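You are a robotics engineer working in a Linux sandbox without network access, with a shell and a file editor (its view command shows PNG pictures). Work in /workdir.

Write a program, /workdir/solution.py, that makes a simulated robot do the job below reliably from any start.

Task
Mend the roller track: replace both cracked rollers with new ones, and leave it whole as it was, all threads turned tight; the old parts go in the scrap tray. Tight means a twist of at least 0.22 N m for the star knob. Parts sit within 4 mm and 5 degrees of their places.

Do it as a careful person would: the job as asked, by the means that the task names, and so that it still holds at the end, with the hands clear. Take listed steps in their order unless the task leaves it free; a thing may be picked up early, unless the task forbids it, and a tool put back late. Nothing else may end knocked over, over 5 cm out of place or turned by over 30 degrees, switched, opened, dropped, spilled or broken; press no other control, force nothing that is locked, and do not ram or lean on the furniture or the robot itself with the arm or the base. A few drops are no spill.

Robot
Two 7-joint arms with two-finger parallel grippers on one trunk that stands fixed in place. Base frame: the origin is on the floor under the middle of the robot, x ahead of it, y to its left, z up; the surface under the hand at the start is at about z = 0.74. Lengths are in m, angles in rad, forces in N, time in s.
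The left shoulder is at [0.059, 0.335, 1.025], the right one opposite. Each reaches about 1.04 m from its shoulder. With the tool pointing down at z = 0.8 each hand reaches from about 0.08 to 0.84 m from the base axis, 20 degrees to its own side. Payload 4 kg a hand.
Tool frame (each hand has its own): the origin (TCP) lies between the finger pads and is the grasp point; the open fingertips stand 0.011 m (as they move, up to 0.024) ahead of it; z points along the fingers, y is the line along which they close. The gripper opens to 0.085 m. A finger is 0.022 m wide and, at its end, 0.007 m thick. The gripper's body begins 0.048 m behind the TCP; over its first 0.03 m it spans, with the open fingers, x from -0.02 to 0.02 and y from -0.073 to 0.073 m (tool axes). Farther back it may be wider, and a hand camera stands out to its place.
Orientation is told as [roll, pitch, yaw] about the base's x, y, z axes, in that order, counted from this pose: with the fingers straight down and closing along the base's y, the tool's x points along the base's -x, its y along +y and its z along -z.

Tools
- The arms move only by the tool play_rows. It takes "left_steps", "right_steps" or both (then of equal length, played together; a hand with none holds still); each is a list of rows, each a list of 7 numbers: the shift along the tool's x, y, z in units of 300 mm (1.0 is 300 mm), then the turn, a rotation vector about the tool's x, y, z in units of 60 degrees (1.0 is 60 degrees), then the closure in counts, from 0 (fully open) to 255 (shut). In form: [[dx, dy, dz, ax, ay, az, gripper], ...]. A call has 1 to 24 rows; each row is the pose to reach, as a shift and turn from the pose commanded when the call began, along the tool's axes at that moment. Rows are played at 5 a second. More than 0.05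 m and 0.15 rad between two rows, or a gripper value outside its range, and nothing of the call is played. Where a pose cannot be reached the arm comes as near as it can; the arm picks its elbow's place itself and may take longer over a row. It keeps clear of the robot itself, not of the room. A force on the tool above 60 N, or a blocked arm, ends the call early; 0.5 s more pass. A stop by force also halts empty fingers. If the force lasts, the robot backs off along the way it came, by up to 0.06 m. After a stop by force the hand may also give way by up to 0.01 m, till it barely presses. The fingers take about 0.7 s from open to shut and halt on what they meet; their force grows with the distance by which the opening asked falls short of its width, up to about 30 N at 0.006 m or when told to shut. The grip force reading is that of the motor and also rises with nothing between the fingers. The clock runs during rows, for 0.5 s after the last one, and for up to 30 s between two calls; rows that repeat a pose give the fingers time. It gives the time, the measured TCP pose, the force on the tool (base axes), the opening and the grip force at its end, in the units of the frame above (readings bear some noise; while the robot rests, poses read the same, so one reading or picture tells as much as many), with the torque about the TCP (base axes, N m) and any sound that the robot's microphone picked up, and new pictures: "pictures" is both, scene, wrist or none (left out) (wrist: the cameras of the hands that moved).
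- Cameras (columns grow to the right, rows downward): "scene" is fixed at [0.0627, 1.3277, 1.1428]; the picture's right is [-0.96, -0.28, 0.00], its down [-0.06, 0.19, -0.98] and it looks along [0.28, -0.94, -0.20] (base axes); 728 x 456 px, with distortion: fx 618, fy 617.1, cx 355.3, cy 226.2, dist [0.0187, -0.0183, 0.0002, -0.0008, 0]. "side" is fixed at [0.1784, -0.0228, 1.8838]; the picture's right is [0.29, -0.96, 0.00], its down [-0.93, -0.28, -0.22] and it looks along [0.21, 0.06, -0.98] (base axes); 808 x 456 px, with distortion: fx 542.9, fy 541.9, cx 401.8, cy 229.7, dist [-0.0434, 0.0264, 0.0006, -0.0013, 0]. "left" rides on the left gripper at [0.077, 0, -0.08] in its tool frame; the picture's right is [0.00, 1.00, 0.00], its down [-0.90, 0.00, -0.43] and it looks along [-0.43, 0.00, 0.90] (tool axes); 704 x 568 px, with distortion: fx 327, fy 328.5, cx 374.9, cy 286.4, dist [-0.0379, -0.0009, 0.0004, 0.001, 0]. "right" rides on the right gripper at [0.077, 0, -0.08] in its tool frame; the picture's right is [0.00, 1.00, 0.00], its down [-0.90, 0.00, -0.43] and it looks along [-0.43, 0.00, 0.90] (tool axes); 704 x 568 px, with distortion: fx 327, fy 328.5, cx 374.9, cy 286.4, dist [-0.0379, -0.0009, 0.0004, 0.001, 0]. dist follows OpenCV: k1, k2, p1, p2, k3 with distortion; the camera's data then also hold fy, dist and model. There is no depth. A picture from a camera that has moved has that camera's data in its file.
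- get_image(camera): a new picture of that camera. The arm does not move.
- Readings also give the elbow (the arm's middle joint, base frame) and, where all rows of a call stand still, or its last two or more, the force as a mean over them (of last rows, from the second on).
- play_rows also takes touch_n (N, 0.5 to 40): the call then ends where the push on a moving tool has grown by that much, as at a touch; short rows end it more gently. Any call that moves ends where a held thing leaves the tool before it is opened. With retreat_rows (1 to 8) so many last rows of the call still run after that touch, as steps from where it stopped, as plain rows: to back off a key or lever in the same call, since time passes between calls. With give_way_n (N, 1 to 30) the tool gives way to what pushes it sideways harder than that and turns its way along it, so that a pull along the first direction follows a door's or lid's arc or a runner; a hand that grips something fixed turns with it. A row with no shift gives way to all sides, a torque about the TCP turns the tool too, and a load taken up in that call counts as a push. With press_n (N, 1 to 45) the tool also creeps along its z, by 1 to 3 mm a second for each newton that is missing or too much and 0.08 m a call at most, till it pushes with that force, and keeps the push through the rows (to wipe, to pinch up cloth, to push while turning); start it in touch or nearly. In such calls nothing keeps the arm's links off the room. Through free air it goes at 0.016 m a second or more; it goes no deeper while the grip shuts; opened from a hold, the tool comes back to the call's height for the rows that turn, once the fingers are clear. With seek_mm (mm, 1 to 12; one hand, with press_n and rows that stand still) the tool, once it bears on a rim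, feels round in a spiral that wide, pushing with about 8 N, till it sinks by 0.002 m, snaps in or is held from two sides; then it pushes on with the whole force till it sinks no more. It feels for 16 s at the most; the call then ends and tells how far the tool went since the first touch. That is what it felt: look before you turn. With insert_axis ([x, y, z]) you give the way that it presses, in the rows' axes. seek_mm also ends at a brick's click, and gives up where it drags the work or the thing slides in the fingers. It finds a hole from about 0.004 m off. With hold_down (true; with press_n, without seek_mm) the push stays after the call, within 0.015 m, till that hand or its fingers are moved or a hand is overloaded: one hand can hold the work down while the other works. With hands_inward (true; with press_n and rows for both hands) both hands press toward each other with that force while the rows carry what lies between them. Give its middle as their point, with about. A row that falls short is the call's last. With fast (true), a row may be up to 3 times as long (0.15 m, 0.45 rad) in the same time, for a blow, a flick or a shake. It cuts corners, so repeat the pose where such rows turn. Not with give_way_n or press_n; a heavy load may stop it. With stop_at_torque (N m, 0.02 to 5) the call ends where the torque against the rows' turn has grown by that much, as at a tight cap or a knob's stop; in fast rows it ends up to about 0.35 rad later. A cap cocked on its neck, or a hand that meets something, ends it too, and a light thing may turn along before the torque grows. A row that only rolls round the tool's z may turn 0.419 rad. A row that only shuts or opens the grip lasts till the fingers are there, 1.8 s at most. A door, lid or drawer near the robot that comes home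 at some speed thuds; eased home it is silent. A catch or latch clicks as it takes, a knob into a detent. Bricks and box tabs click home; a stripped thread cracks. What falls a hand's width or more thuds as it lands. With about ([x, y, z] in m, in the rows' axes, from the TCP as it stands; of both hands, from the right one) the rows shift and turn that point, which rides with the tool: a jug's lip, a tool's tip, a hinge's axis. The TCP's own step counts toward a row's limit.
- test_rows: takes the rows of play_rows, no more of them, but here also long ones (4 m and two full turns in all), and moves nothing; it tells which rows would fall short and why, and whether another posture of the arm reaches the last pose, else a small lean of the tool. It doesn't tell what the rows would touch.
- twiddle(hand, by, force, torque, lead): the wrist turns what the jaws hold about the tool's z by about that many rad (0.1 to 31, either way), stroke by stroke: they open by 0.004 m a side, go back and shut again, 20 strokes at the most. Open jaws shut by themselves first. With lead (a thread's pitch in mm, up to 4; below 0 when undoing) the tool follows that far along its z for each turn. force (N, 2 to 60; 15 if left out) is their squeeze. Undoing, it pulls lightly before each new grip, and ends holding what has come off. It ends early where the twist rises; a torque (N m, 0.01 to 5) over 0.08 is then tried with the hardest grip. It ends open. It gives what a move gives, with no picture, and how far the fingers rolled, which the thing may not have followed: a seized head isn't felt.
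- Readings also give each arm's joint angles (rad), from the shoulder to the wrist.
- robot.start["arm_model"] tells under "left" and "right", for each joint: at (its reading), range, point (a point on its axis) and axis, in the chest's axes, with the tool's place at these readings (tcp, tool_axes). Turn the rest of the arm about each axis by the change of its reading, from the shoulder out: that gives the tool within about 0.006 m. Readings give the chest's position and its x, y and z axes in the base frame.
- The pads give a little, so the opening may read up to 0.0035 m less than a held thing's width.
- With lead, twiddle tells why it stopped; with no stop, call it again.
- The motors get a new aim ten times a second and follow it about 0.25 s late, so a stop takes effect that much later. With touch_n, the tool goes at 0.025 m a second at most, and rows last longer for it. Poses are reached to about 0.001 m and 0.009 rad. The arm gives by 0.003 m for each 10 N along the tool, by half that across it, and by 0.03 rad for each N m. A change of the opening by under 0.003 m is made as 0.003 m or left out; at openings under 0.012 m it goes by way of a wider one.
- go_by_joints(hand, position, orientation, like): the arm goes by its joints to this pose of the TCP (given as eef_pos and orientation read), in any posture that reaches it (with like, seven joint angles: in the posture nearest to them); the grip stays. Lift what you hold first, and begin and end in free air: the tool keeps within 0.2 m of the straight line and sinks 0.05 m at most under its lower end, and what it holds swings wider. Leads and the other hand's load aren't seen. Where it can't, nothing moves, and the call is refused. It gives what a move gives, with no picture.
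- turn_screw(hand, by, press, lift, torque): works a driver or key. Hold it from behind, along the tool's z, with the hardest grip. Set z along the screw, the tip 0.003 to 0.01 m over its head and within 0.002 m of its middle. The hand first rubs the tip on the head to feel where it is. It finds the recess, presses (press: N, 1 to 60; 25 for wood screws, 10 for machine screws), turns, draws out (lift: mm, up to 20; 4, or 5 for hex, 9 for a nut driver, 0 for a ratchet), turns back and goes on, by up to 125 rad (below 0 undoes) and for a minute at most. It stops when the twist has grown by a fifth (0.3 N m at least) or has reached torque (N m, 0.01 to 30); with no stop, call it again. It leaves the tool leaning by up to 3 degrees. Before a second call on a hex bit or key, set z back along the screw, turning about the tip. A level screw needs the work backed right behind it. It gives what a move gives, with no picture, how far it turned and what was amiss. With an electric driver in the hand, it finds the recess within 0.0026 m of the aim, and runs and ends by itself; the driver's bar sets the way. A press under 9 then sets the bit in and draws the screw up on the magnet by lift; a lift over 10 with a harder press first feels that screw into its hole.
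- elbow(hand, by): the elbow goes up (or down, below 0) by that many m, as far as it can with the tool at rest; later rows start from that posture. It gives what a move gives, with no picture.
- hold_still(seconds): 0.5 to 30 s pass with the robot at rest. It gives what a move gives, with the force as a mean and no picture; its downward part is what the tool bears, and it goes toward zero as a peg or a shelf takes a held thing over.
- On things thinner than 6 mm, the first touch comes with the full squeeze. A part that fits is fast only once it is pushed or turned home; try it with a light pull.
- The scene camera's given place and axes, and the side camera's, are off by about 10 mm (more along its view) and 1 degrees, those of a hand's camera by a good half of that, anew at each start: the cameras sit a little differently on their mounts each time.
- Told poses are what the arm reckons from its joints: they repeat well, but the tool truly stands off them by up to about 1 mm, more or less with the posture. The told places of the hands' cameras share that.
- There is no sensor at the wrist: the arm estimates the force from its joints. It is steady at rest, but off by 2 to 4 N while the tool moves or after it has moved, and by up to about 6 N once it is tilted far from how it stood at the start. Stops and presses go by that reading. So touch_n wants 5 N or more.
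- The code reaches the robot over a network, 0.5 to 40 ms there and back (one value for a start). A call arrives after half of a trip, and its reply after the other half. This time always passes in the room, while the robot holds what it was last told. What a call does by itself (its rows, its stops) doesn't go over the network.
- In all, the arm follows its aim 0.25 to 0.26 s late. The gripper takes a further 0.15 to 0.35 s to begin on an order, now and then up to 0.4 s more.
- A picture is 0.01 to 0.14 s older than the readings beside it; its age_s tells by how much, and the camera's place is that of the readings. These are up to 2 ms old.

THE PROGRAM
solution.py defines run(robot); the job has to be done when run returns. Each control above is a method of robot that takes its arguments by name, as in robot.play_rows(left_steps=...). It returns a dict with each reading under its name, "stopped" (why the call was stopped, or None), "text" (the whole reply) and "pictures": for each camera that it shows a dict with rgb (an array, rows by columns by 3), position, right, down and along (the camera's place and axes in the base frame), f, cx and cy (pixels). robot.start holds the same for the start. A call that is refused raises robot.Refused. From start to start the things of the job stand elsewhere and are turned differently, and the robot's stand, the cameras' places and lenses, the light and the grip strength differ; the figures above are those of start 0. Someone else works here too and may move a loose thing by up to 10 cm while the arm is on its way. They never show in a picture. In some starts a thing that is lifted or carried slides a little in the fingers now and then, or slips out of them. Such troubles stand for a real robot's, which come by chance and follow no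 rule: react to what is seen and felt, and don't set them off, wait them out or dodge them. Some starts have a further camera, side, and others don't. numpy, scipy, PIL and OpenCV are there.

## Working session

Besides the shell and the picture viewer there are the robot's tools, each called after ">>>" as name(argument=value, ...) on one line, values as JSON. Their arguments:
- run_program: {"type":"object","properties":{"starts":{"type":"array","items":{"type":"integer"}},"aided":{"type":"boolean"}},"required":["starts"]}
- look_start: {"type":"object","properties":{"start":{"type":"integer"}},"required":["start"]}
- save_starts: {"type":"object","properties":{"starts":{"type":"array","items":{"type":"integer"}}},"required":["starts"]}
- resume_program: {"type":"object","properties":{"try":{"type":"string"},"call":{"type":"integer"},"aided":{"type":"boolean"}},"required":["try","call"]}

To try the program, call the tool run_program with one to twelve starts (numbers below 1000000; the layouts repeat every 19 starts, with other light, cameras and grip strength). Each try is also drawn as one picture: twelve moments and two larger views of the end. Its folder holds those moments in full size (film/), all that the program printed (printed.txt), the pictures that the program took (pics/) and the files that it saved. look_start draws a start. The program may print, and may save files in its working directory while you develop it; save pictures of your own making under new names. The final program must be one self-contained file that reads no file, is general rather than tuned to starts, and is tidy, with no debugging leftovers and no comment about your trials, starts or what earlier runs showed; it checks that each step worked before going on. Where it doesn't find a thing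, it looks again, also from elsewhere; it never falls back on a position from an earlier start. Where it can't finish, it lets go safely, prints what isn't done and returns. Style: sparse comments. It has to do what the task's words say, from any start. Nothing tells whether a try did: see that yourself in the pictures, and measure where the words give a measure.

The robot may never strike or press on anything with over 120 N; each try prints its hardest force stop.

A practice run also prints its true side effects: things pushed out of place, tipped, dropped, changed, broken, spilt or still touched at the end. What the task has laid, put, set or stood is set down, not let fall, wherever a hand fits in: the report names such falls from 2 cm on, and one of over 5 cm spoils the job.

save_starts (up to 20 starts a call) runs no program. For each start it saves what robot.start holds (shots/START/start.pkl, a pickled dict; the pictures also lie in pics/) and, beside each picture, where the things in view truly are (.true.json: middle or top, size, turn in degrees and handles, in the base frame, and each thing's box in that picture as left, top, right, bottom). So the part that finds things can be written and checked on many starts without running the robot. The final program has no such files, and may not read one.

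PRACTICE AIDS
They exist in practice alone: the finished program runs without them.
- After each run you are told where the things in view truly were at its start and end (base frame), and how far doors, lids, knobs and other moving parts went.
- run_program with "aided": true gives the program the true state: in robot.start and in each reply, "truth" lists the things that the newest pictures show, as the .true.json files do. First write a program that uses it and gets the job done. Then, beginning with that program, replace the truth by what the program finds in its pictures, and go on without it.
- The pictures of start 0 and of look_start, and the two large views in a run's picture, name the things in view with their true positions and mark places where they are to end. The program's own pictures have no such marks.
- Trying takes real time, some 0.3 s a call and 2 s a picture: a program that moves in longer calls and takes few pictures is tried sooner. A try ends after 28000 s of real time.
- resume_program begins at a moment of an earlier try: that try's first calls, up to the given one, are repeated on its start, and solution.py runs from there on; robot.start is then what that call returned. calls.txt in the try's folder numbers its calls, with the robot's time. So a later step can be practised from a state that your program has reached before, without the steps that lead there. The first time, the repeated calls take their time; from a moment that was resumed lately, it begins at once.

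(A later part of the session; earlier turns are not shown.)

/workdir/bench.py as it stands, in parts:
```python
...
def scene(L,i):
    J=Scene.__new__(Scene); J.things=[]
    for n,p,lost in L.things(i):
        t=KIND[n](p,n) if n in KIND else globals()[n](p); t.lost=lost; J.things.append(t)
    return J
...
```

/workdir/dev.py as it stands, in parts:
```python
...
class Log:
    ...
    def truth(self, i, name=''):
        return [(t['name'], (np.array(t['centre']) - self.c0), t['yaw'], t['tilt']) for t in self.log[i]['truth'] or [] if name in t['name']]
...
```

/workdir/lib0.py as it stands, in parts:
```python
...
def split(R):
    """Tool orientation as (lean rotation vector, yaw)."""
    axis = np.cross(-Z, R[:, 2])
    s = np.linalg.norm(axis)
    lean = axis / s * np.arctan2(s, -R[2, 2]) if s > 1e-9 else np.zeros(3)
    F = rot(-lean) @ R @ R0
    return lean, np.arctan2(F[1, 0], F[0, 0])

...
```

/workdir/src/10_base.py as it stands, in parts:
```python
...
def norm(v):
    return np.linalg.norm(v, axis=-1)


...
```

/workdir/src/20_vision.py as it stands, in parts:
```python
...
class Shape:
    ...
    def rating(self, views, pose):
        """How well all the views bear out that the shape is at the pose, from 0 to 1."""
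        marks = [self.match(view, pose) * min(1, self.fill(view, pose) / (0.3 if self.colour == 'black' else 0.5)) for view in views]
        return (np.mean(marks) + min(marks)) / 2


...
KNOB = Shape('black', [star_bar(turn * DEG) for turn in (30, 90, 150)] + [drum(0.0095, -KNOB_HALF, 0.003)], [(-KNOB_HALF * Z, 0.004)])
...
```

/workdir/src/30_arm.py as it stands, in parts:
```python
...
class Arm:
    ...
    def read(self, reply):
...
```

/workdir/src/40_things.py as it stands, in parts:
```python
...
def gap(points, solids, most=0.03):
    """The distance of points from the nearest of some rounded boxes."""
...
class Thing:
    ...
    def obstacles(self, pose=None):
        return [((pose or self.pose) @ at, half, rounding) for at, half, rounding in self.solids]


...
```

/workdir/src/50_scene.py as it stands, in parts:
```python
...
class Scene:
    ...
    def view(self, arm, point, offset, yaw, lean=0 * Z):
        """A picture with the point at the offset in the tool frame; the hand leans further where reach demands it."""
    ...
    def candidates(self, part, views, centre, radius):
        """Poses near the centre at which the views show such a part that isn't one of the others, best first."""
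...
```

```bash
cd /workdir && cat t23.py tail.py x_stress.py dev.py notes.py; ls runs | tail -15
```

```text
exec(open('/workdir/bench.py').read().split("if __name__")[0])
class Fake: pass
def job(run,s,i):
    L=Log(run,s); r=Fake(); r.start=pickle.load(open('/workdir/shots/0/start.pkl','rb')); J=Job(r)
    for a in J.arms: a.set_frame(level(L.c0))
    S=scene(L,i); J.things=S.things; J.tray=[t for t in J.things if isinstance(t,Tray)][0]
    J.knobs=[t for t in J.things if isinstance(t,Knob)]; J.rails=[t for t in J.things if isinstance(t,Rail)]
    for t,seat in zip(J.knobs+J.rails,KNOB_SEATS+RAIL_SEATS): t.seat=seat
    keep=[(t,t.pose,t.lost) for t in J.knobs+J.rails]
    for t in J.knobs+J.rails: t.pose,t.lost=t.seat,False
    for k in J.knobs: J.plan_strokes(k)
    for t,p,l in keep: t.pose,t.lost=p,l
    return L,J
def desc(w):
    if not w: return None
    lean=lambda p:round(norm(yaw_and_lean(p@w.grasp.pose)[1])/DEG)
    return f"{w.arm.side[0]} w {w.grasp.width} glean {np.arccos(-w.grasp.pose.R[2,2])/DEG:.0f} lean {lean(w.start)}/{lean(w.goal)} to {w.goal.p.round(2)[:2]} tilt {np.arccos(w.goal.R[2,2])/DEG:.0f}{'F' if w.final else ''}"
if __name__=='__main__':
  for a in sys.argv[1:]:
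    run,s,i,k=a.split(':'); L,J=job(run,int(s),int(i)); part=(J.knobs+J.rails)[int(k)]
    starts,c=J.at_start(part); print(a,(part.pose.p*1000).round(),round(np.arccos(part.pose.R[2,2])/DEG),'axis',part.pose.R[:,2],'finite grasps',np.isfinite(c).any(2).sum(1),desc(J.way(part,J.at_seat,False)))
    for g in np.argsort(c.min((0,2)))[:4]:
        if np.isfinite(c[:,g].min()): G=part.grasps[g]; print('     ',G.width,round(np.arccos(-G.pose.R[2,2])/DEG),c[:,g].min(1).round(1))


# ---- development logging
import pickle, sys, time, traceback
LOG, STATE = [], dict(tag='', depth=0, t=0, truth=None, job=None)
def say(*a): print(f"{STATE['t']:5.0f}", '  ' * STATE['depth'], *a)
def true_of(part, arm):
    T = [t for t in STATE['truth'] or [] if part.name.split()[-1] in t['name'] and 'cradle' not in t['name']]
    if not T: return None
    c0 = STATE.get('c0')
    if c0 is None: return None
    t = min(T, key=lambda t: norm(np.array(t['centre']) - c0 - part.pose.p))
    return f"err {((part.pose.p - np.array(t['centre']) + c0) * 1000).round(1)} true yaw {t['yaw']} tilt {t['tilt']}"
def brief(v):
    if isinstance(v, Part): return f"<{v.name} {(v.pose.p * 1000).round().astype(int)} yaw {heading(v.pose.R[:, 0]) / DEG:.1f} tilt {np.arccos(np.clip(v.pose.R[2, 2], -1, 1)) / DEG:.1f}{' LOST' if v.lost else ''}>"
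    if isinstance(v, Thing): return f"<{type(v).__name__} {(v.pose.p * 1000).round().astype(int)} yaw {heading(v.pose.R[:, 0]) / DEG:.1f}>"
    if isinstance(v, Arm): return v.side
    if isinstance(v, Way): return f"{v.arm.side} w {v.grasp.width} off {(v.grasp.pose(fingertip(v.grasp.width) * Z) * 1000).round()} lean {norm(yaw_and_lean(v.start @ v.grasp.pose)[1]) / DEG:.0f}/{norm(yaw_and_lean(v.goal @ v.grasp.pose)[1]) / DEG:.0f} to {v.goal.p.round(2)} final {bool(v.final)}"
    if isinstance(v, Pose): return f"{(v.p * 1000).round().astype(int)}"
    if isinstance(v, float): return f"{v:.4f}"
    if isinstance(v, list) and v and isinstance(v[0], tuple): return str([(round(float(m), 2), (p.p * 1000).round().astype(int).tolist(), round(np.arccos(np.clip(p.R[2, 2], -1, 1)) / DEG)) for m, p in v[:4]])
    if isinstance(v, (list, type(brief))) or callable(v): return ''
    return str(v)
def traced(cls, name, enter=True, leave=True):
    inner = getattr(cls, name)
    def outer(self, *a, **k):
        if enter: say(name, *map(brief, a))
        old = STATE['tag']; STATE['tag'] = name + ' ' + ' '.join(x.name for x in a if isinstance(x, Part)) + ' '.join(x.load.name for x in a if isinstance(x, Arm) and x.load); STATE['depth'] += enter
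        try:
            r = inner(self, *a, **k)
        except (Retry, Failed) as e:
            if not getattr(e, 'told', 0): say('!!!', name, type(e).__name__, e, 'picture', len(LOG)); e.told = 1
            raise
        finally:
            STATE['depth'] -= enter; STATE['tag'] = old
        if name == 'locate': say('located', brief(a[0]), 'marks', [round(float(a[0].shape.rating([v], a[0].pose)), 2) for v in a[0].views], true_of(a[0], None), 'picture', len(LOG))
        elif name == 'locate_fixture': say('fixture', brief(a[0]), r)
        elif name == 'take': say('held', round(a[1].arm.width, 4), true_of(a[0], None))
        elif name == 'lower':
            a[0].load.pose = a[0].tcp @ a[0].hold; say('contact', round(r * 1000, 1), 'hold', (a[0].hold.p * 1000).round(1), 'off', ((a[0].load.pose.p - a[1].p) * 1000).round(1))
        elif leave: say(name, '->', brief(r))
        return r
    setattr(cls, name, outer)
for n in ('bring', 'carry', 'lay_aside', 'hand_over', 'drag'):
    if hasattr(Job, n): traced(Job, n, leave=False)
for n in ('locate', 'locate_fixture', 'candidates', 'calibrate', 'take', 'lower', 'feel_in', 'turn_tight'): traced(Job, n, enter=False)
traced(Arm, 'unwind', leave=False)
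for n in ('unscrew', 'screw', 'seat', 'route', 'lift'): traced(Job, n, enter=False, leave=False)
_look, _play = Arm.look, Arm.play
def look(self):
    r = self.robot.get_image(camera=self.side)
    STATE['truth'] = r.get('truth')
    pic = dict(r['pictures'][self.side]); pic['rgb'] = cv2.imencode('.png', pic['rgb'])[1]
    LOG.append(dict(side=self.side, tag=STATE['tag'], pic=pic, tcp=(self.tcp.p, self.tcp.R), w=self.width, truth=r.get('truth'), t=STATE['t'],
                    mount=(self.eye.mount.p, self.eye.mount.R), cream=self.eye.cream, hold=self.load and (self.hold.p, self.hold.R),
                    things=[(type(t).__name__, t.pose.p, t.pose.R, t.lost) for t in STATE['job'].things]))
    return View(r['pictures'][self.side], self.tcp, self.width, self.eye)
def play(self, poses, opening=None, **o):
    s = _play(self, poses, opening, **o)
    STATE['t'] = self.reply['time_s']; qlog(self, 'play')
    if s and not ('touch_n' in o and 'changed by' in s): say('stop', self.side, STATE['tag'], s[:90], 'at', self.tcp.p.round(3), 'w', self.width, 'post', np.round(self.posture(self.tcp.p, self.tcp.R, self.elbow), 2), 'q', np.round(self.reply[self.side + '_joint angles'], 2))
    return s
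QF = open('q.txt', 'w', buffering=1)
def qlog(a, what): print(round(a.reply['time_s']), a.side, what, STATE['tag'], a.tcp.p.round(2), 'q', np.round(a.reply[a.side + '_joint angles'], 2), 'elbow', (a.elbow - a.shoulder).round(2), 'top', (a.top_elbow(a.tcp.p, a.tcp.R) - a.shoulder).round(2), file=QF)
_raise = Arm.raise_elbow
def raise_elbow(self):
    t = self.reply['time_s']; _raise(self)
    if self.reply['time_s'] > t: qlog(self, 'ELBOW')
Arm.look, Arm.play, Arm.raise_elbow = look, play, raise_elbow
_init, _run = Job.__init__, run
def init(self, robot):
    _init(self, robot); STATE['job'] = self
Job.__init__ = init
def run(robot):
    out, sys.stdout = sys.stdout, open('log.txt', 'w', buffering=1)
    np.set_printoptions(suppress=True, linewidth=220, legacy='1.25')
    T = [t['centre'] for t in robot.start.get('truth', []) if t['name'] == 'guide rail']
    if T: STATE['c0'] = np.r_[np.mean(T, 0)[:2], TABLE]
    t0 = time.time()
    try:
        (globals().get('experiment') or _run)(robot)
        say('END', round(time.time() - t0), 's real')
        print(*[l for l in open('log.txt') if l.startswith('Stopped')], file=out, end='')
    except Exception as e:
        traceback.print_exc(file=sys.stdout); print('CRASH', repr(e), file=out)
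    finally:
        pickle.dump((STATE.get('c0'), LOG), open('log.pkl', 'wb'))

# ---- development: drops on purpose
CHANCE = dict(Knob=0.7, Rail=0.45, Roller=0.3)
_lower, _bring = Job.lower, Job.bring
def bring(self, part, *a, **k):
    self.doom = self.rng.random() < CHANCE[type(part).__name__]
    return _bring(self, part, *a, **k)
def lower(self, arm, goal):
    if self.doom:
        self.doom, rng, part = False, self.rng, arm.load
        path = arm.path(goal @ arm.hold.inv); pose = path[rng.integers(len(path))]
        side = rng.choice([-1, 1]); roll = 0 if isinstance(part, Roller) else rng.choice([0, 40, 55, 70]) * DEG
        base = pose + side * rng.uniform(0.02, 0.04) * pose.R[:, 1]
        options = [base @ Pose(R=rot(s * roll * axis)) for s in (-1, 1) for axis in ([X, Y] if isinstance(part, Knob) else [X])]
        options = [o + self.rise(arm, [o], 0.016, 0.03, 0.06)[0] * Z for o in options]
        ok = [o for o in options if np.isfinite(arm.strain(o.p, o.R))]
        pose = ok[rng.integers(len(ok))] if ok else base + self.rise(arm, [base], 0.016, 0.03, 0.06)[0] * Z
        pose = arm.within_reach(pose)
        self.travel(arm, pose)
        say('DROP', part.name, 'at', brief(arm.tcp @ arm.hold), 'roll', round(roll / DEG) if ok else 0)
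        arm.play([pose] * 3, 0.06); held = arm.tcp; arm.move(backed(pose, 0.05)); arm.grip(SHUT); arm.hold = arm.tcp.inv @ held @ arm.hold
        self.check_grip(arm)
    return _lower(self, arm, goal)
Job.lower, Job.bring = lower, bring
_init2 = Job.__init__
def init2(self, robot):
    _init2(self, robot); self.rng = np.random.default_rng(int(abs(robot.start['left_eef_pos'][0]) * 1e4)); self.doom = False
Job.__init__ = init2
import glob, pickle, sys, time
exec(''.join(open(f).read() for f in sorted(glob.glob('/workdir/src/[0-9]*.py'))))
from PIL import Image
np.set_printoptions(suppress=True, linewidth=200, precision=2)
def load(run, s):
    c, log = pickle.load(open(f'/workdir/runs/{run}_start{s}/log.pkl', 'rb'))
    return c, log
def mkview(l, eye):
    return View(l['pic'], Pose(l['p'], l['R']), l['w'], eye)
def save(ims, cols, scale=1):
    ims = [np.clip(i, 0, 255).astype(np.uint8) for i in ims]
    ims = [np.dstack([i] * 3) if i.ndim == 2 else i for i in ims]
    while len(ims) % cols: ims.append(ims[0] * 0)
    W = np.vstack([np.hstack(ims[i:i + cols]) for i in range(0, len(ims), cols)])
    if scale != 1: W = cv2.resize(W, None, fx=scale, fy=scale, interpolation=cv2.INTER_AREA if scale < 1 else cv2.INTER_CUBIC)
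    Image.fromarray(W).save('/workdir/pics/t.png')
def draw(v, shape, pose, reach=4, size=None, zoom=1):
    im = cv2.resize(255 * (v.rgb / 255) ** 0.7, None, fx=zoom, fy=zoom, interpolation=cv2.INTER_CUBIC)
    p, uv, out, ok, _ = shape.edges(v, pose, reach)
    z = lambda a: tuple(((a + .5) * zoom - .5).round().astype(int).tolist())
    for a, b, o, n in zip(v.project(pose(p)), uv, ok, out):
        cv2.circle(im, z(a), 1 if zoom > 1 else 0, (0, 255, 0) if o else (255, 0, 255), -1)
        if o: cv2.circle(im, z(b), 0, (255, 0, 0), -1)
    if size:
        m = z(v.project(pose.p)); im = cv2.getRectSubPix(im.astype(np.float32), (size * zoom, size * zoom), (float(m[0]), float(m[1])))
    return im
def tpose(t):
    a = np.radians(t['yaw'] + (90 if 'roller' in t['name'] else 0))
    return level(t['centre'], a)
def geteye(s, side):
    p, R, cream = pickle.load(open('/workdir/eyes013.pkl', 'rb'))[s, side]
    e = Eye(); e.mount, e.cream = Pose(p, R), cream
    return e
class Log:
    def __init__(self, run, s):
        self.c0, self.log = pickle.load(open(glob.glob(f'/workdir/runs/{run}_start{s}/log.pkl')[0], 'rb')); self.eyes = {}
    def __len__(self): return len(self.log)
    def view(self, i):
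        l = self.log[i]; key = l['side'], tuple(l['mount'][0]), tuple(l['cream'])
        if key not in self.eyes:
            e = self.eyes[key] = Eye(); e.mount, e.cream = Pose(*l['mount']), l['cream']
        pic = dict(l['pic']); pic['rgb'] = cv2.imdecode(pic['rgb'], 1)
        return View(pic, Pose(*l['tcp']), l['w'], self.eyes[key])
    def truth(self, i, name=''):
        return [(t['name'], (np.array(t['centre']) - self.c0), t['yaw'], t['tilt']) for t in self.log[i]['truth'] or [] if name in t['name']]
    def things(self, i):
        return [(n, Pose(p, R), lost) for n, p, R, lost in self.log[i]['things']]
import sys,glob,re
for d in sorted(glob.glob(f'/workdir/runs/{sys.argv[1]}_start*')):
    if len(sys.argv)>2 and d.split('start')[-1] not in sys.argv[2:]: continue
    L=open(d+'/log.txt').read().split('\n'); print('==',d.split('/')[-1], 'carries',sum(' carry ' in l for l in L), 'false stops', sum('turn_tight -> False' in l for l in L), L[-2][:60])
    started=False; n=0
    for l in L:
        started|='bring' in l
        m=re.search(r'marks \[(.*?)\]',l); e=re.search(r'err \[(.*?)\]',l); c=re.search(r'contact (\S+)',l)
        show='DROP' in l or 'unwind' in l or '!!!' in l or ('stop ' in l and 'torque grew' not in l) or 'feel_in' in l or ('candidates' in l and started) or 'hand_over' in l or 'drag' in l or 'lay_aside' in l or 'Traceback' in l or 'Stopped' in l or ('fixture' in l and 'False' in l)
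        show|=bool(m and min(map(float,m[1].split(',')))<0.62) or bool(e and max(abs(float(x)) for x in e[1].split())>2.6) or bool(c and abs(float(c[1]))>1.8)
        if show:
            n+=1
            if n<=int(__import__('os').environ.get('N',14)): print('  ',re.sub(r' +',' ',l)[:230])
026_start213
026_start214
026_start217
026_start218
026_start219
027_start300
027_start301
027_start302
027_start303
027_start304
027_start305
027_start306
027_start307
027_start308
027_start309
```

```bash
cd /workdir && grep -n "" runs/027_start306/log.txt | sed -n '1,400p' | cut -c1-200 | tail -70
```

```text
126: 1240      held 0.0206 err [ 0.3  0.8 -0.6] true yaw -155.0 tilt 45
127: 1247      lay_aside left
128: 1253        stop left route rail out of reach at [0.275 0.459 0.042] w 0.0206 post [ 0.74  1.96 -0.22  0.92] q [-0.22  1.48  0.2   0.04 -0.12  1.96  0.25]
129: 1255        stop left lower rail out of reach at [0.275 0.459 0.042] w 0.0206 post [ 0.74  1.96 -0.22  0.92] q [-0.22  1.49  0.2   0.02 -0.12  1.96  0.25]
130: 1256        stop left lower rail out of reach at [0.276 0.459 0.04 ] w 0.0206 post [ 0.74  1.96 -0.22  0.92] q [-0.22  1.5   0.2   0.02 -0.12  1.96  0.24]
131: 1261        stop left lower rail out of reach at [0.277 0.459 0.039] w 0.0206 post [ 0.74  1.96 -0.22  0.92] q [-0.22  1.5   0.28  0.02 -0.2   1.96  0.24]
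132: 1262        stop left lower rail out of reach at [0.277 0.459 0.039] w 0.0206 post [ 0.74  1.95 -0.22  0.92] q [-0.22  1.5   0.28  0.02 -0.2   1.96  0.24]
133: 1263        stop left lower rail out of reach at [0.277 0.459 0.039] w 0.0206 post [ 0.74  1.95 -0.22  0.92] q [-0.22  1.5   0.28  0.02 -0.2   1.96  0.24]
134: 1263        stop left lower rail out of reach at [0.277 0.459 0.039] w 0.0206 post [ 0.74  1.95 -0.22  0.92] q [-0.22  1.5   0.28  0.02 -0.2   1.96  0.24]
135: 1264        stop left lower rail out of reach at [0.277 0.459 0.039] w 0.0206 post [ 0.74  1.95 -0.22  0.92] q [-0.22  1.5   0.28  0.02 -0.2   1.96  0.24]
136: 1268        stop left lower rail out of reach at [0.276 0.46  0.027] w 0.0206 post [ 0.73  1.94 -0.22  0.93] q [-0.22  1.51  0.15  0.04 -0.06  1.94  0.24]
137: 1269        contact -0.1 hold [-103.8   -0.1   52.6] off [-4.6 -0.5 -0.6]
138: 1272        stop left lay_aside rail out of reach at [0.277 0.459 0.031] w 0.0304 post [ 0.74  1.95 -0.21  0.93] q [-0.22  1.51  0.15  0.02 -0.06  1.95  0.24]
139: 1279    located <rail [160 460  13] yaw -0.1 tilt 0.2> marks [0.96, 0.79] err [-0.9  0.5  0.5] true yaw 180.0 tilt 0 picture 135
140: 1279    carry <rail [160 460  13] yaw -0.1 tilt 0.2> left w 0.021 off [ 0.  0. -9.] lean 0/0 to [0.1  0.   0.06] final True
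141: 1294      held 0.0213 err [-1.   0.5  0.5] true yaw 180.0 tilt 0
142: 1311      contact -0.2 hold [-0.1  0.2 14. ] off [ 0.1 -0.5 -0.2]
143: 1325    located <rail [100  -1  65] yaw 90.1 tilt 2.4> marks [0.85, 0.93] err [ 0.4  0.2 -0.2] true yaw -90.0 tilt 0 picture 139
144: 1325  bring <star knob [ 205 -400   15] yaw 120.4 tilt 0.2>  
145: 1339    located <star knob [ 205 -400   15] yaw 120.2 tilt 0.7> marks [0.83, 0.9] err [-0.1 -0.1  0.6] true yaw 60.0 tilt 0 picture 141
146: 1339    carry <star knob [ 205 -400   15] yaw 120.2 tilt 0.7> right w 0.0352 off [ 0.  0. -8.] lean 1/0 to [-0.1  0.   0.1] final True
147: 1354      held 0.0353 err [0.2 0.  0.7] true yaw 60.0 tilt 0
148: 1365      DROP star knob at [-85 -39 112] roll 40
149: 1371      !!! seat Retry it slipped out picture 142
150: 1384    candidates -> [(0.73, [-10, -53, 53], 123), (0.32, [-8, -56, 12], 91)]
151: 1408    candidates -> [(0.69, [-11, -53, 55], 121), (0.32, [-45, -65, 13], 60)]
152: 1434    candidates -> [(0.69, [-11, -53, 54], 118), (0.32, [68, -1, 57], 100)]
153: 1464    candidates -> [(0.73, [-11, -53, 53], 122), (0.33, [-63, -55, 56], 117), (0.32, [-107, -90, 98], 154)]
154: 1464    located <star knob [-11 -53  53] yaw 161.1 tilt 122.5> marks [0.73, 0.73] err [-0.3  0.4 -0.6] true yaw 16.0 tilt 125 picture 150
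155: 1464    drag <star knob [-11 -53  53] yaw 161.1 tilt 122.5>
156: 1513    candidates -> [(0.7, [-3, -53, 54], 121), (0.33, [-36, -68, 12], 60)]
157: 1538    located <star knob [ -3 -52  56] yaw -167.2 tilt 119.4> marks [0.75, 0.77] err [-0.3  1.   1.6] true yaw 8.0 tilt 125 picture 154
158: 1552    candidates -> [(0.66, [-3, -53, 55], 127), (0.41, [-61, 55, 56], 143)]
159: 1578    candidates -> [(0.69, [-4, -53, 53], 128), (0.32, [-62, 2, 54], 44)]
160: 1603    located <star knob [ -3 -54  55] yaw -172.5 tilt 126.9> marks [0.72, 0.78] err [-0.1 -0.6  1.1] true yaw 8.0 tilt 125 picture 160
161: 1603    drag <star knob [ -3 -54  55] yaw -172.5 tilt 126.9>
162: 1626    candidates -> [(0.69, [30, -53, 54], 118), (0.35, [62, -43, 72], 76), (0.31, [0, -65, 15], 62)]
163: 1650    located <star knob [ 30 -53  54] yaw 160.9 tilt 119.2> marks [0.72, 0.72] err [0.2 0.1 0.2] true yaw 13.0 tilt 125 picture 164
164: 1650    drag <star knob [ 30 -53  54] yaw 160.9 tilt 119.2>
165: 1681    located <star knob [ 38 -53  54] yaw 146.0 tilt 123.3> marks [0.77, 0.72] err [ 0.1 -0.2  0.2] true yaw 6.0 tilt 126 picture 166
166: 1681    drag <star knob [ 38 -53  54] yaw 146.0 tilt 123.3>
167: 1712    candidates -> [(0.77, [22, -54, 54], 125), (0.31, [-8, -57, 21], 117)]
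168: 1712    located <star knob [ 22 -54  54] yaw 179.7 tilt 124.5> marks [0.76, 0.77] err [-0.3 -0.6  0.2] true yaw 47.0 tilt 127 picture 168
169: 1712    drag <star knob [ 22 -54  54] yaw 179.7 tilt 124.5>
170: 1762    candidates -> [(0.58, [56, -54, 53], 121), (0.31, [36, -65, 15], 63)]
171: 1788    located <star knob [ 57 -52  56] yaw -168.3 tilt 121.9> marks [0.78, 0.78] err [-0.3  0.7  1.7] true yaw 54.0 tilt 126 picture 172
172: 1788    drag <star knob [ 57 -52  56] yaw -168.3 tilt 121.9>
173: 1819    candidates -> [(0.65, [46, -53, 55], 120), (0.32, [24, -61, 20], 41)]
174: 1843    candidates -> [(0.68, [47, -53, 55], 121), (0.47, [56, -79, 19], 112), (0.4, [0, -142, 72], 134), (0.39, [-21, -144, 70], 134)]
175: 1870    candidates -> [(0.67, [46, -52, 55], 124), (0.4, [-53, 0, 55], 23), (0.37, [-52, -50, 55], 126), (0.32, [73, -71, 82], 55)]
176: 1870    located <star knob [ 47 -53  55] yaw -167.0 tilt 121.3> marks [0.67, 0.71] err [ 0.6  0.3 -0.3] true yaw 81.0 tilt 125 picture 178
177: 1870    drag <star knob [ 47 -53  55] yaw -167.0 tilt 121.3>
178: 1919    candidates -> [(0.79, [30, -54, 54], 124), (0.37, [-4, -63, 17], 61), (0.34, [32, -59, 28], 126)]
179: 1919    located <star knob [ 30 -54  54] yaw 177.8 tilt 123.7> marks [0.8, 0.79] err [-0.6 -0.7  0.3] true yaw 134.0 tilt 127 picture 180
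180: 1919    drag <star knob [ 30 -54  54] yaw 177.8 tilt 123.7>
181: 1967    candidates -> [(0.5, [61, -53, 53], 117), (0.32, [73, -49, 82], 95), (0.31, [-64, -2, 52], 30)]
182: 1992    candidates -> [(0.72, [60, -52, 55], 116), (0.42, [48, -33, 84], 123), (0.41, [-2, -141, 73], 136), (0.41, [53, -77, 22], 112)]
183: 1992    located <star knob [ 60 -52  55] yaw 171.8 tilt 116.0> marks [0.72, 0.73] err [-0.5  1.1  0.9] true yaw 125.0 tilt 126 picture 184
184: 1992    drag <star knob [ 60 -52  55] yaw 171.8 tilt 116.0>
185: 2038    candidates -> [(0.77, [27, -54, 54], 124), (0.39, [-15, -60, 22], 61), (0.34, [61, -48, 70], 67), (0.32, [-62, -56, 51], 125)]
186: 2038    located <star knob [ 27 -54  54] yaw 174.2 tilt 124.1> marks [0.8, 0.76] err [-0.3 -0.5  0.5] true yaw 125.0 tilt 126 picture 186
187: 2038    drag <star knob [ 27 -54  54] yaw 174.2 tilt 124.1>
188: 2084    candidates -> [(0.53, [60, -54, 53], 119), (0.37, [67, -46, 76], 103), (0.31, [41, -64, 18], 63)]
189: 2109    candidates -> [(0.69, [60, -52, 55], 116), (0.44, [53, -76, 24], 113), (0.42, [-6, -138, 75], 135), (0.4, [48, -33, 84], 123)]
190: 2134    candidates -> [(0.54, [60, -53, 54], 126), (0.38, [-52, 0, 56], 24), (0.37, [-51, -51, 55], 126)]
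191: 2134    located <star knob [ 60 -52  55] yaw 171.2 tilt 116.4> marks [0.69, 0.7] err [0.2 1.2 1.3] true yaw 125.0 tilt 126 picture 192
192: 2134    drag <star knob [ 60 -52  55] yaw 171.2 tilt 116.4>
193: 2168    !!! bring Failed the star knob could not be placed picture 192
194:Stopped: the star knob could not be placed. Not done: turn the knobs tight.
195: 2174  END 2822 s real
```

```bash
cd /workdir && export OMP_NUM_THREADS=1; python3 t23.py 027:306:181:0 027:306:181:1 027:302:38:0 027:302:38:1; cat t16.py; python3 t16.py 027 306 knob 184 185 186 187
```

```text
027:306:181:0 [ 30. -54.  54.] 124 axis [ 0.03  0.83 -0.55] finite grasps [0 0] None
027:306:181:1 [ 158. -163.   16.] 9 axis [-0.15  0.04  0.99] finite grasps [17 15] r w 0.0352 glean 0 lean 9/0 to [0.1 0. ] tilt 0F
      0.0352 0 [0.9 0.9]
      0.0352 10 [1.2 0.9]
      0.0352 10 [1.2 1. ]
      0.0352 0 [1.3 1.3]
exec(open('/workdir/dev.py').read())
run,s,name=sys.argv[1],int(sys.argv[2]),sys.argv[3]; L=Log(run,s); ims=[]
for i in map(int,sys.argv[4:]):
    v=L.view(i); im=(255*(v.rgb/255)**.7).astype(np.uint8).copy()
    for t in L.truth(i,name):
        uv=v.project(t[1]); cv2.circle(im,tuple(uv.astype(int).tolist()),36,(0,255,0),1)
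    print(i,L.log[i]['tag'],[(t[1]*1000).round().tolist()+[t[2],t[3]] for t in L.truth(i,name)],v.eye.cream)
    ims+=[im[:520]]
save(ims,3,0.7)
184 locate star knob [[27.0, -53.0, 54.0, 125.0, 126], [160.0, -162.0, 14.0, 55.0, 0]] [207.25 212.77 207.72]
185 locate star knob [[27.0, -53.0, 54.0, 125.0, 126], [160.0, -162.0, 14.0, 55.0, 0]] [207.25 212.77 207.72]
186 locate star knob [[60.0, -53.0, 54.0, 125.0, 126], [160.0, -162.0, 14.0, 55.0, 0]] [207.25 212.77 207.72]
187 locate star knob [[60.0, -53.0, 54.0, 125.0, 126], [160.0, -162.0, 14.0, 55.0, 0]] [207.25 212.77 207.72]Traceback (most recent call last):
  File "/workdir/t23.py", line 20, in <module>
    run,s,i,k=a.split(':'); L,J=job(run,int(s),int(i)); part=(J.knobs+J.rails)[int(k)]
                                ~~~^^^^^^^^^^^^^^^^^^^
  File "/workdir/t23.py", line 6, in job
    S=scene(L,i); J.things=S.things; J.tray=[t for t in J.things if isinstance(t,Tray)][0]
  File "<string>", line 6, in scene
  File "<string>", line 47, in things
IndexError: list index out of range
```

View /workdir/pics/t.png

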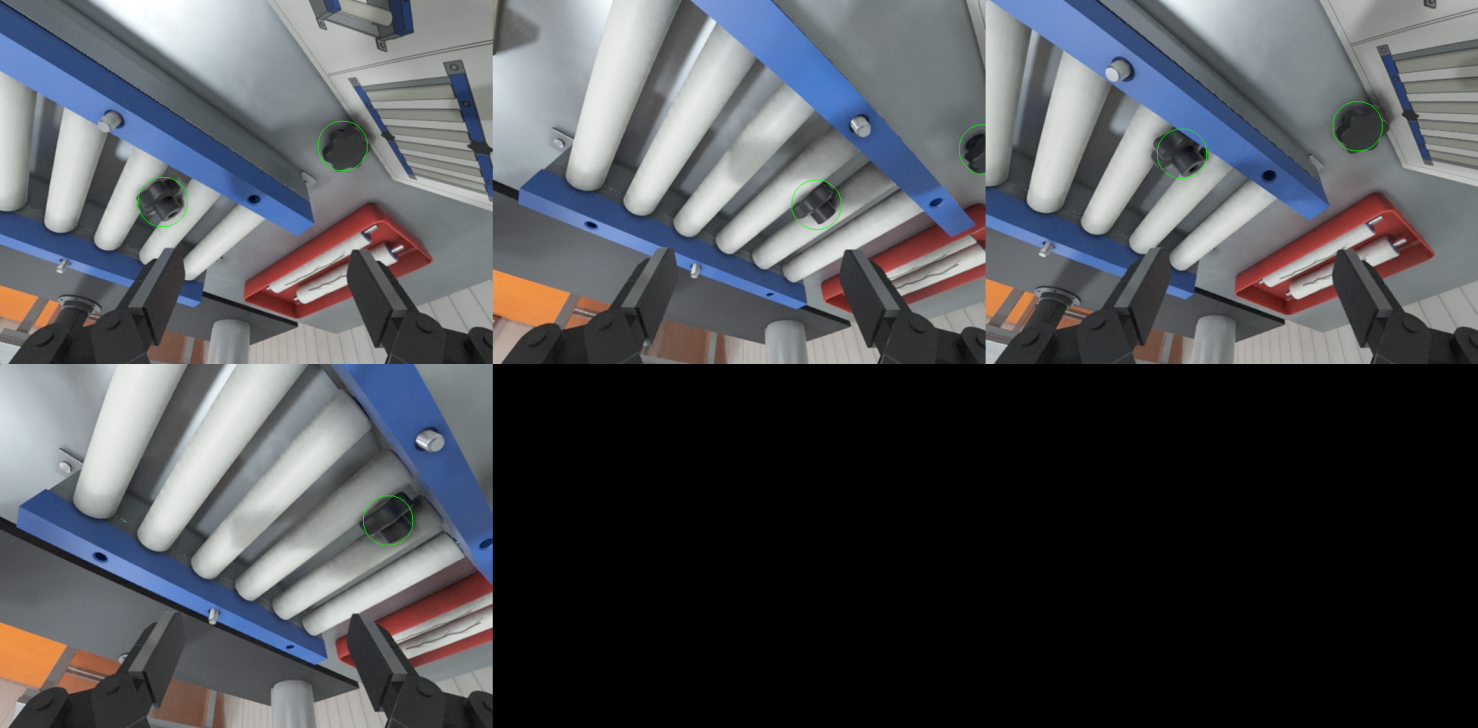

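```bash
cd /workdir && export OMP_NUM_THREADS=1; tail -12 runs/027_start302/log.txt | cut -c1-220; echo; grep -n -B6 -A6 "60 N\|force" runs/027_start307/log.txt | cut -c1-260 | head -50; python3 t23.py 027:302:37:0 027:302:37:1; python3 t16.py 027 302 knob 35 36 37; sed -n 1,12p bench.py
```

```text
  319    located <star knob [-100    1   92] yaw -30.2 tilt 1.4> marks [0.88, 0.88] err [0.5 0.6 0.4] true yaw -90.0 tilt 0 picture 33
  319    carry <star knob [-100    1   92] yaw -30.2 tilt 1.4> right w 0.0352 off [ 0.  0. -8.] lean 0/0 to [ 0.2  -0.4   0.01] final False
  336      held 0.0352 err [0.  0.  0.5] true yaw -90.0 tilt 0
  445      DROP star knob at [  39 -144  109] roll 40
  450      !!! carry Retry it slipped out picture 34
  462    candidates -> [(0.78, [-97, -223, 16], 63), (0.46, [67, 99, 73], 104), (0.45, [-66, 105, 59], 125), (0.36, [-71, 48, 55], 58)]
  492    candidates -> [(0.75, [-97, -223, 16], 62), (0.31, [-68, -104, 61], 59)]
  492    located <star knob [ -97 -223   17] yaw -125.0 tilt 62.1> marks [0.68, 0.8] err [ 1.1 -0.2  0.7] true yaw -85.0 tilt 61 picture 38
  492    drag <star knob [ -97 -223   17] yaw -125.0 tilt 62.1>
  492      !!! drag Failed the star knob lies where no hand can take it picture 38
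Stopped: the star knob lies where no hand can take it. Not done: take the knobs off; take the rails off; put the cracked rollers in the scrap tray; fit the new rollers; check the other rollers; put the rails back; turn t
  514  END 680 s real

26-  484      !!! carry Retry it slipped out picture 36
27-  495    candidates -> [(0.73, [-151, -248, 18], 93)]
28-  522    candidates -> [(0.61, [-151, -248, 18], 91), (0.54, [-165, -243, 18], 91)]
29-  548    candidates -> [(0.74, [-152, -248, 17], 90)]
30-  548    located <star knob [-152 -248   20] yaw -111.2 tilt 90.1> marks [0.41, 0.25] err [ 1.3 -0.5  2. ] true yaw 68.0 tilt 90 picture 42
31-  548    drag <star knob [-152 -248   20] yaw -111.2 tilt 90.1>
32:  572      stop right drag star knob stopped in row 4 (right hand): the force on the tool passed its limit at 60 N (the reading at [-0.152 -0.24   0.058] w 0.0 post [ 0.36  0.52 -0.62  0.45] q [ 0.68  0.55  0.46  2.16 -0.48  0.53 -0.58]
33-  582    candidates -> [(0.64, [-151, -243, 17], 90)]
34-  608    located <star knob [-152 -243   20] yaw -110.1 tilt 90.2> marks [0.29, 0.43] err [ 1.1 -1.   2.1] true yaw 70.0 tilt 90 picture 46
35-  608    drag <star knob [-152 -243   20] yaw -110.1 tilt 90.2>
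36-  629    candidates -> [(0.75, [-156, -232, 18], 91), (0.31, [-143, -238, 35], 94)]
37-  629    located <star knob [-156 -232   20] yaw -101.3 tilt 90.7> marks [0.53, 0.47] err [ 2.4 -0.2  2.2] true yaw 78.0 tilt 90 picture 48
38-  629  bring <rail [100   0  65] yaw 90.0 tilt 0.0>  
027:302:37:0 [  39. -144.  109.] 40 axis [0.64 0.03 0.77] finite grasps [72 84] r w 0.0352 glean 0 lean 40/0 to [ 0.22 -0.44] tilt 0
      0.04 45 [0.4 0.4]
      0.04 30 [0.8 0.6]
      0.04 45 [0.7 0.7]
      0.0352 30 [0.7 0.7]
027:302:37:1 [155. -81.  15.] 2 axis [-0.01 -0.03  1.  ] finite grasps [12 11] r w 0.0352 glean 0 lean 2/0 to [0.1 0. ] tilt 0F
      0.0352 0 [1.  0.9]
      0.0352 0 [1. 1.]
      0.04 0 [1.1 inf]
      0.0352 10 [inf 1.2]
35 locate star knob [[-98.0, -223.0, 16.0, -85.0, 61], [155.0, -82.0, 14.0, -135.0, 0]] [197.28 204.11 203.22]
36 locate star knob [[-98.0, -223.0, 16.0, -85.0, 61], [155.0, -82.0, 14.0, -135.0, 0]] [197.28 204.11 203.22]
37 locate star knob [[-98.0, -223.0, 16.0, -85.0, 61], [155.0, -82.0, 14.0, -135.0, 0]] [197.28 204.11 203.22]
exec(open('/workdir/dev.py').read())
import re, os
KIND={'Knob':Knob,'Rail':Rail,'Roller':Roller}
def scene(L,i):
    J=Scene.__new__(Scene); J.things=[]
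    for n,p,lost in L.things(i):
        t=KIND[n](p,n) if n in KIND else globals()[n](p); t.lost=lost; J.things.append(t)
    return J
def pairs(runs,kind,word):
    """view pairs taken while a part of that kind was lost or lay askew"""
    for d in sorted(glob.glob('/workdir/runs/0*_start*')):
        run=d.split('/')[-1][:3]; s=int(d.split('start')[-1])
```

View /workdir/pics/t.png

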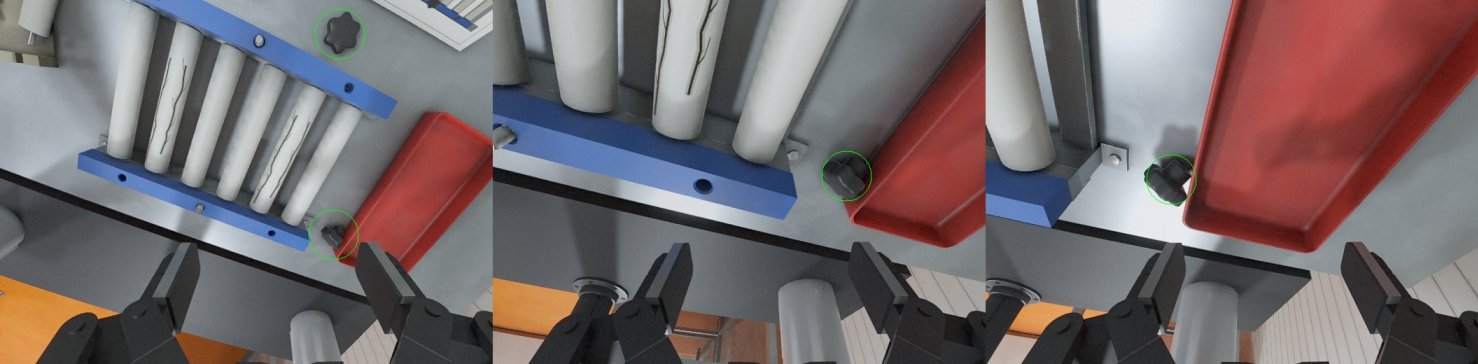

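```bash
cd /workdir && export OMP_NUM_THREADS=1; ls runs/027_start307; grep -n -i "60 N" -r runs/027_start307/calls.txt runs/027_start307/printed.txt | cut -c1-600; grep -n " drag " runs/027_start307/q.txt | head -20| cut -c1-200; grep -n fixture runs/027_start307/log.txt; python3 t16.py 027 307 knob 38 39 40 41 42 43
```

```text
calls.txt
film
film.png
log.pkl
log.txt
pics
printed.txt
q.txt
solution.py
238:571 right play drag star knob [-0.15 -0.25  0.06] q [ 0.65  0.55  0.45  2.17 -0.48  0.52 -0.56] elbow [0.18 0.13 0.36] top [0.2  0.07 0.36]
239:572 right play drag star knob [-0.15 -0.24  0.06] q [ 0.68  0.55  0.46  2.16 -0.48  0.53 -0.58] elbow [0.18 0.14 0.36] top [0.2  0.07 0.36]
240:574 right play drag star knob [-0.15 -0.24  0.1 ] q [ 0.74  0.46  0.54  2.12 -0.39  0.65 -0.66] elbow [0.14 0.12 0.38] top [0.16 0.06 0.38]
251:618 right play drag star knob [-0.15 -0.24  0.06] q [ 0.65  0.55  0.43  2.16 -0.45  0.52 -0.59] elbow [0.18 0.13 0.36] top [0.2  0.07 0.36]
252:620 right play drag star knob [-0.15 -0.21  0.05] q [ 0.74  0.58  0.43  2.13 -0.46  0.52 -0.67] elbow [0.17 0.15 0.35] top [0.2  0.09 0.36]
253:622 right play drag star knob [-0.15 -0.21  0.09] q [ 0.8   0.49  0.5   2.1  -0.38  0.64 -0.74] elbow [0.14 0.14 0.37] top [0.17 0.08 0.38]
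2:   39  fixture <Cradle [  0 300   0] yaw -0.0> True
11:  128  fixture <Tray [   2 -311    0] yaw 0.2> True
59:  814    fixture <Tray [   1 -309    0] yaw -0.0> True
74:  926    fixture <Tray [   1 -310    0] yaw 0.1> True
38 locate star knob [[-153.0, -248.0, 18.0, 68.0, 90], [17.0, 215.0, 14.0, 139.0, 180]] [217.52 219.5  214.17]
39 locate star knob [[-153.0, -248.0, 18.0, 68.0, 90], [17.0, 215.0, 14.0, 139.0, 180]] [217.52 219.5  214.17]
40 locate star knob [[-153.0, -248.0, 18.0, 68.0, 90], [17.0, 215.0, 14.0, 139.0, 180]] [217.52 219.5  214.17]
41 locate star knob [[-153.0, -248.0, 18.0, 68.0, 90], [17.0, 215.0, 14.0, 139.0, 180]] [217.52 219.5  214.17]
42 locate star knob [[-153.0, -242.0, 18.0, 70.0, 90], [17.0, 215.0, 14.0, 139.0, 180]] [217.52 219.5  214.17]
43 locate star knob [[-153.0, -242.0, 18.0, 70.0, 90], [17.0, 215.0, 14.0, 139.0, 180]] [217.52 219.5  214.17]
```

View /workdir/pics/t.png

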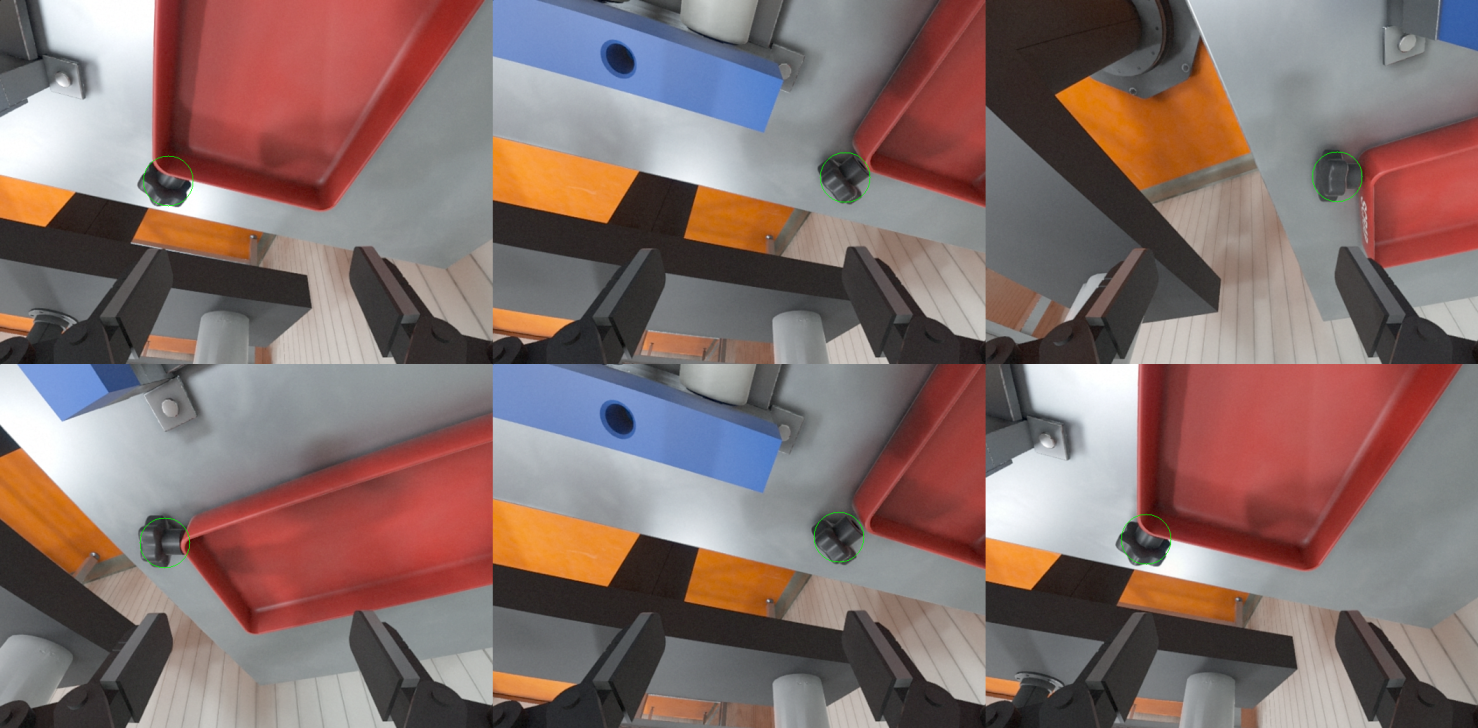

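```bash
cd /workdir && export OMP_NUM_THREADS=1; for s in 300 301 308; do echo == $s; grep -n "DROP" runs/027_start$s/log.txt | tail -1; n=$(grep -n "DROP" runs/027_start$s/log.txt | tail -1 | cut -d: -f1); sed -n "$((n+1)),$((n+9))p" runs/027_start$s/log.txt | cut -c1-200; done; cat t22.py
```

```text
== 300
122: 1214      DROP star knob at [ -86 -335   65] roll 0
 1219      !!! seat Retry it slipped out picture 123
 1230    candidates -> [(0.55, [-36, -333, 20], 58), (0.34, [-89, -151, 14], 60), (0.32, [71, -169, 57], 71)]
 1254    candidates -> [(0.38, [-36, -333, 19], 60)]
 1273    candidates -> [(0.43, [-36, -333, 19], 63)]
 1296    candidates -> [(0.43, [-37, -332, 19], 55)]
 1318    candidates -> [(0.3, [-56, -61, 71], 67)]
 1342    candidates -> 
 1371    candidates -> [(0.3, [-62, -158, 27], 97)]
 1395    candidates -> [(0.35, [124, -130, 46], 115), (0.31, [124, -102, 46], 115)]
== 301
126: 1667      DROP star knob at [   3 -295   67] roll 40
 1673      !!! carry Retry it slipped out picture 128
 1685    candidates -> [(0.69, [4, -318, 27], 138), (0.41, [66, -105, 73], 122), (0.39, [72, -148, 19], 87), (0.37, [-88, -160, 23], 92)]
 1709    candidates -> [(0.53, [4, -319, 27], 137)]
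 1726    candidates -> [(0.4, [4, -314, 29], 118)]
 1744    candidates -> [(0.54, [5, -319, 27], 139), (0.34, [10, -339, 49], 93), (0.32, [24, -317, 52], 129)]
 1765    candidates -> 
 1789    candidates -> [(0.37, [68, -104, 26], 62)]
 1814    candidates -> [(0.39, [-51, -68, 73], 137), (0.38, [-39, -97, 68], 4), (0.36, [-29, -147, 19], 79), (0.33, [-65, -97, 47], 8)]
 1837    candidates -> 
== 308
99:  991      DROP star knob at [ -90 -260   80] roll 40
  997      !!! seat Retry it slipped out picture 109
 1007    candidates -> [(0.54, [-88, -269, 21], 60)]
 1032    candidates -> [(0.39, [-89, -269, 21], 62), (0.33, [-68, -163, 35], 97)]
 1054    candidates -> [(0.36, [-87, -268, 25], 55), (0.31, [-72, -147, 15], 79)]
 1077    candidates -> [(0.44, [-89, -269, 21], 64), (0.34, [-91, -157, 33], 95), (0.32, [-89, -283, 28], 120)]
 1102    candidates -> [(0.58, [-89, -269, 19], 65), (0.37, [-69, -147, 18], 91), (0.3, [-90, -163, 26], 75)]
 1122    candidates -> [(0.43, [-89, -269, 21], 62), (0.37, [-72, -160, 31], 89), (0.35, [-46, -161, 46], 103), (0.31, [-47, -150, 19], 92)]
 1144    candidates -> [(0.32, [-89, -270, 21], 57)]
 1163    candidates -> [(0.44, [-89, -269, 21], 63), (0.34, [-91, -158, 33], 92), (0.31, [-89, -282, 28], 121)]
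exec(open('/workdir/bench.py').read().split("if __name__")[0])
ims=[]
for a in sys.argv[2:]:
    s,i=map(int,a.split(':')); L=Log(sys.argv[1],s); V=[L.view(i),L.view(i+1)]; J=scene(L,i)
    part=[t for t in J.things if isinstance(t,Knob) and t.lost][0]
    t=min(L.truth(i,'knob'),key=lambda t:norm(t[1]-part.pose.p))
    m,p=J.candidates(part,V,t[1],0.02)[0]; print(a,round(m,2),(p.p-t[1])*1000,[(round(KNOB.match(v,p),2),round(KNOB.fill(v,p),2)) for v in V])
    for v in V:
        c=cv2.getRectSubPix(v.rgb,(100,100),tuple(map(float,v.project(p.p))))
        ims+=[draw(v,KNOB,p,size=100,zoom=3),cv2.resize(np.dstack([255*likeness('black',c,v.eye)]*3),None,fx=3,fy=3)]
save(ims,4)
```

```bash
cd /workdir && export OMP_NUM_THREADS=1; cat > t24.py <<'E'
exec(open('/workdir/bench.py').read().split("if __name__")[0])
for a in sys.argv[2:]:
    s,i=map(int,a.split(':')); L=Log(sys.argv[1],s); V=[L.view(i),L.view(i+1)]; J=scene(L,i)
    part=[t for t in J.things if isinstance(t,Knob) and t.lost][0]
    t=min(L.truth(i,'knob'),key=lambda t:norm(t[1]-part.pose.p))
    m,p=J.candidates(part,V,t[1],0.02)[0]; print(a,round(m,2),(p.p-t[1])*1000,'rating',KNOB.rating(V,p))
    for th in J.things:
        g=gap(p(part.body),th.obstacles()).min()
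        if th is not part and g<0.01: print('   ',type(th).__name__,th.lost,(th.pose.p*1000).round(),round(g*1000,1))
    print('   truth',[(n,(c*1000).round().tolist()) for n,c,y,ti in L.truth(i) if c[1]<-0.2])
E
python3 t24.py 027 300:125 301:130 308:111
```

```text
300:125 0.36 [ 0.17 -1.   -1.33] rating 0.5634854541903399
    Roller False [   0. -341.   18.] -13.1
    Roller False [  -1. -289.   19.] 6.1
    Tray False [  -0. -313.    0.] -2.1Traceback (most recent call last):
  File "/workdir/t24.py", line 10, in <module>
    print('   truth',[(n,(c*1000).round().tolist()) for n,c,y,ti in L.truth(i) if c[1]<-0.2])
                                                                    ~~~~~~~^^^
  File "<string>", line 45, in truth
KeyError: 'centre'
```

```bash
cd /workdir && export OMP_NUM_THREADS=1; sed -i "s/in L.truth(i) if/in L.truth(i,'roller') if/" t24.py; sed -i "s/if name in t\['name'\]\]/if name in t['name'] and 'centre' in t]/" dev.py; python3 t24.py 027 300:125 301:130 308:111; python3 t16.py 027 300 knob 125 126 127
```

```text
300:125 0.36 [ 0.17 -1.   -1.33] rating 0.5634854541903399
    Roller False [   0. -341.   18.] -13.1
    Roller False [  -1. -289.   19.] 6.1
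    Tray False [  -0. -313.    0.] -2.1
   truth [('cracked roller', [-1.0, -259.0, 19.0]), ('cracked roller', [1.0, -363.0, 19.0])]
301:130 0.54 [ 0.32 -0.64 -0.12] rating 0.6444245356881892
    Roller False [   0. -285.   19.] -0.3
    Roller False [   1. -334.   19.] -8.0
    Tray False [   0. -309.    0.] -1.3
   truth [('cracked roller', [1.0, -362.0, 19.0]), ('cracked roller', [0.0, -284.0, 19.0])]
308:111 0.4 [-0.28  0.17  1.28] rating 0.5647385187640936
    Roller False [  -1. -286.   19.] -10.1
    Tray False [  -0. -310.    0.] 0.6
   truth [('cracked roller', [0.0, -305.0, 19.0]), ('cracked roller', [1.0, -345.0, 19.0])]
125 locate star knob [[-36.0, -332.0, 20.0, -178.0, 61], [229.0, -393.0, 18.0, 167.0, 90]] [216.32 224.57 222.17]
126 locate star knob [[-36.0, -332.0, 20.0, -178.0, 61], [229.0, -393.0, 18.0, 167.0, 90]] [216.32 224.57 222.17]
127 locate star knob [[-36.0, -332.0, 20.0, -178.0, 61], [229.0, -393.0, 18.0, 167.0, 90]] [216.32 224.57 222.17]
```

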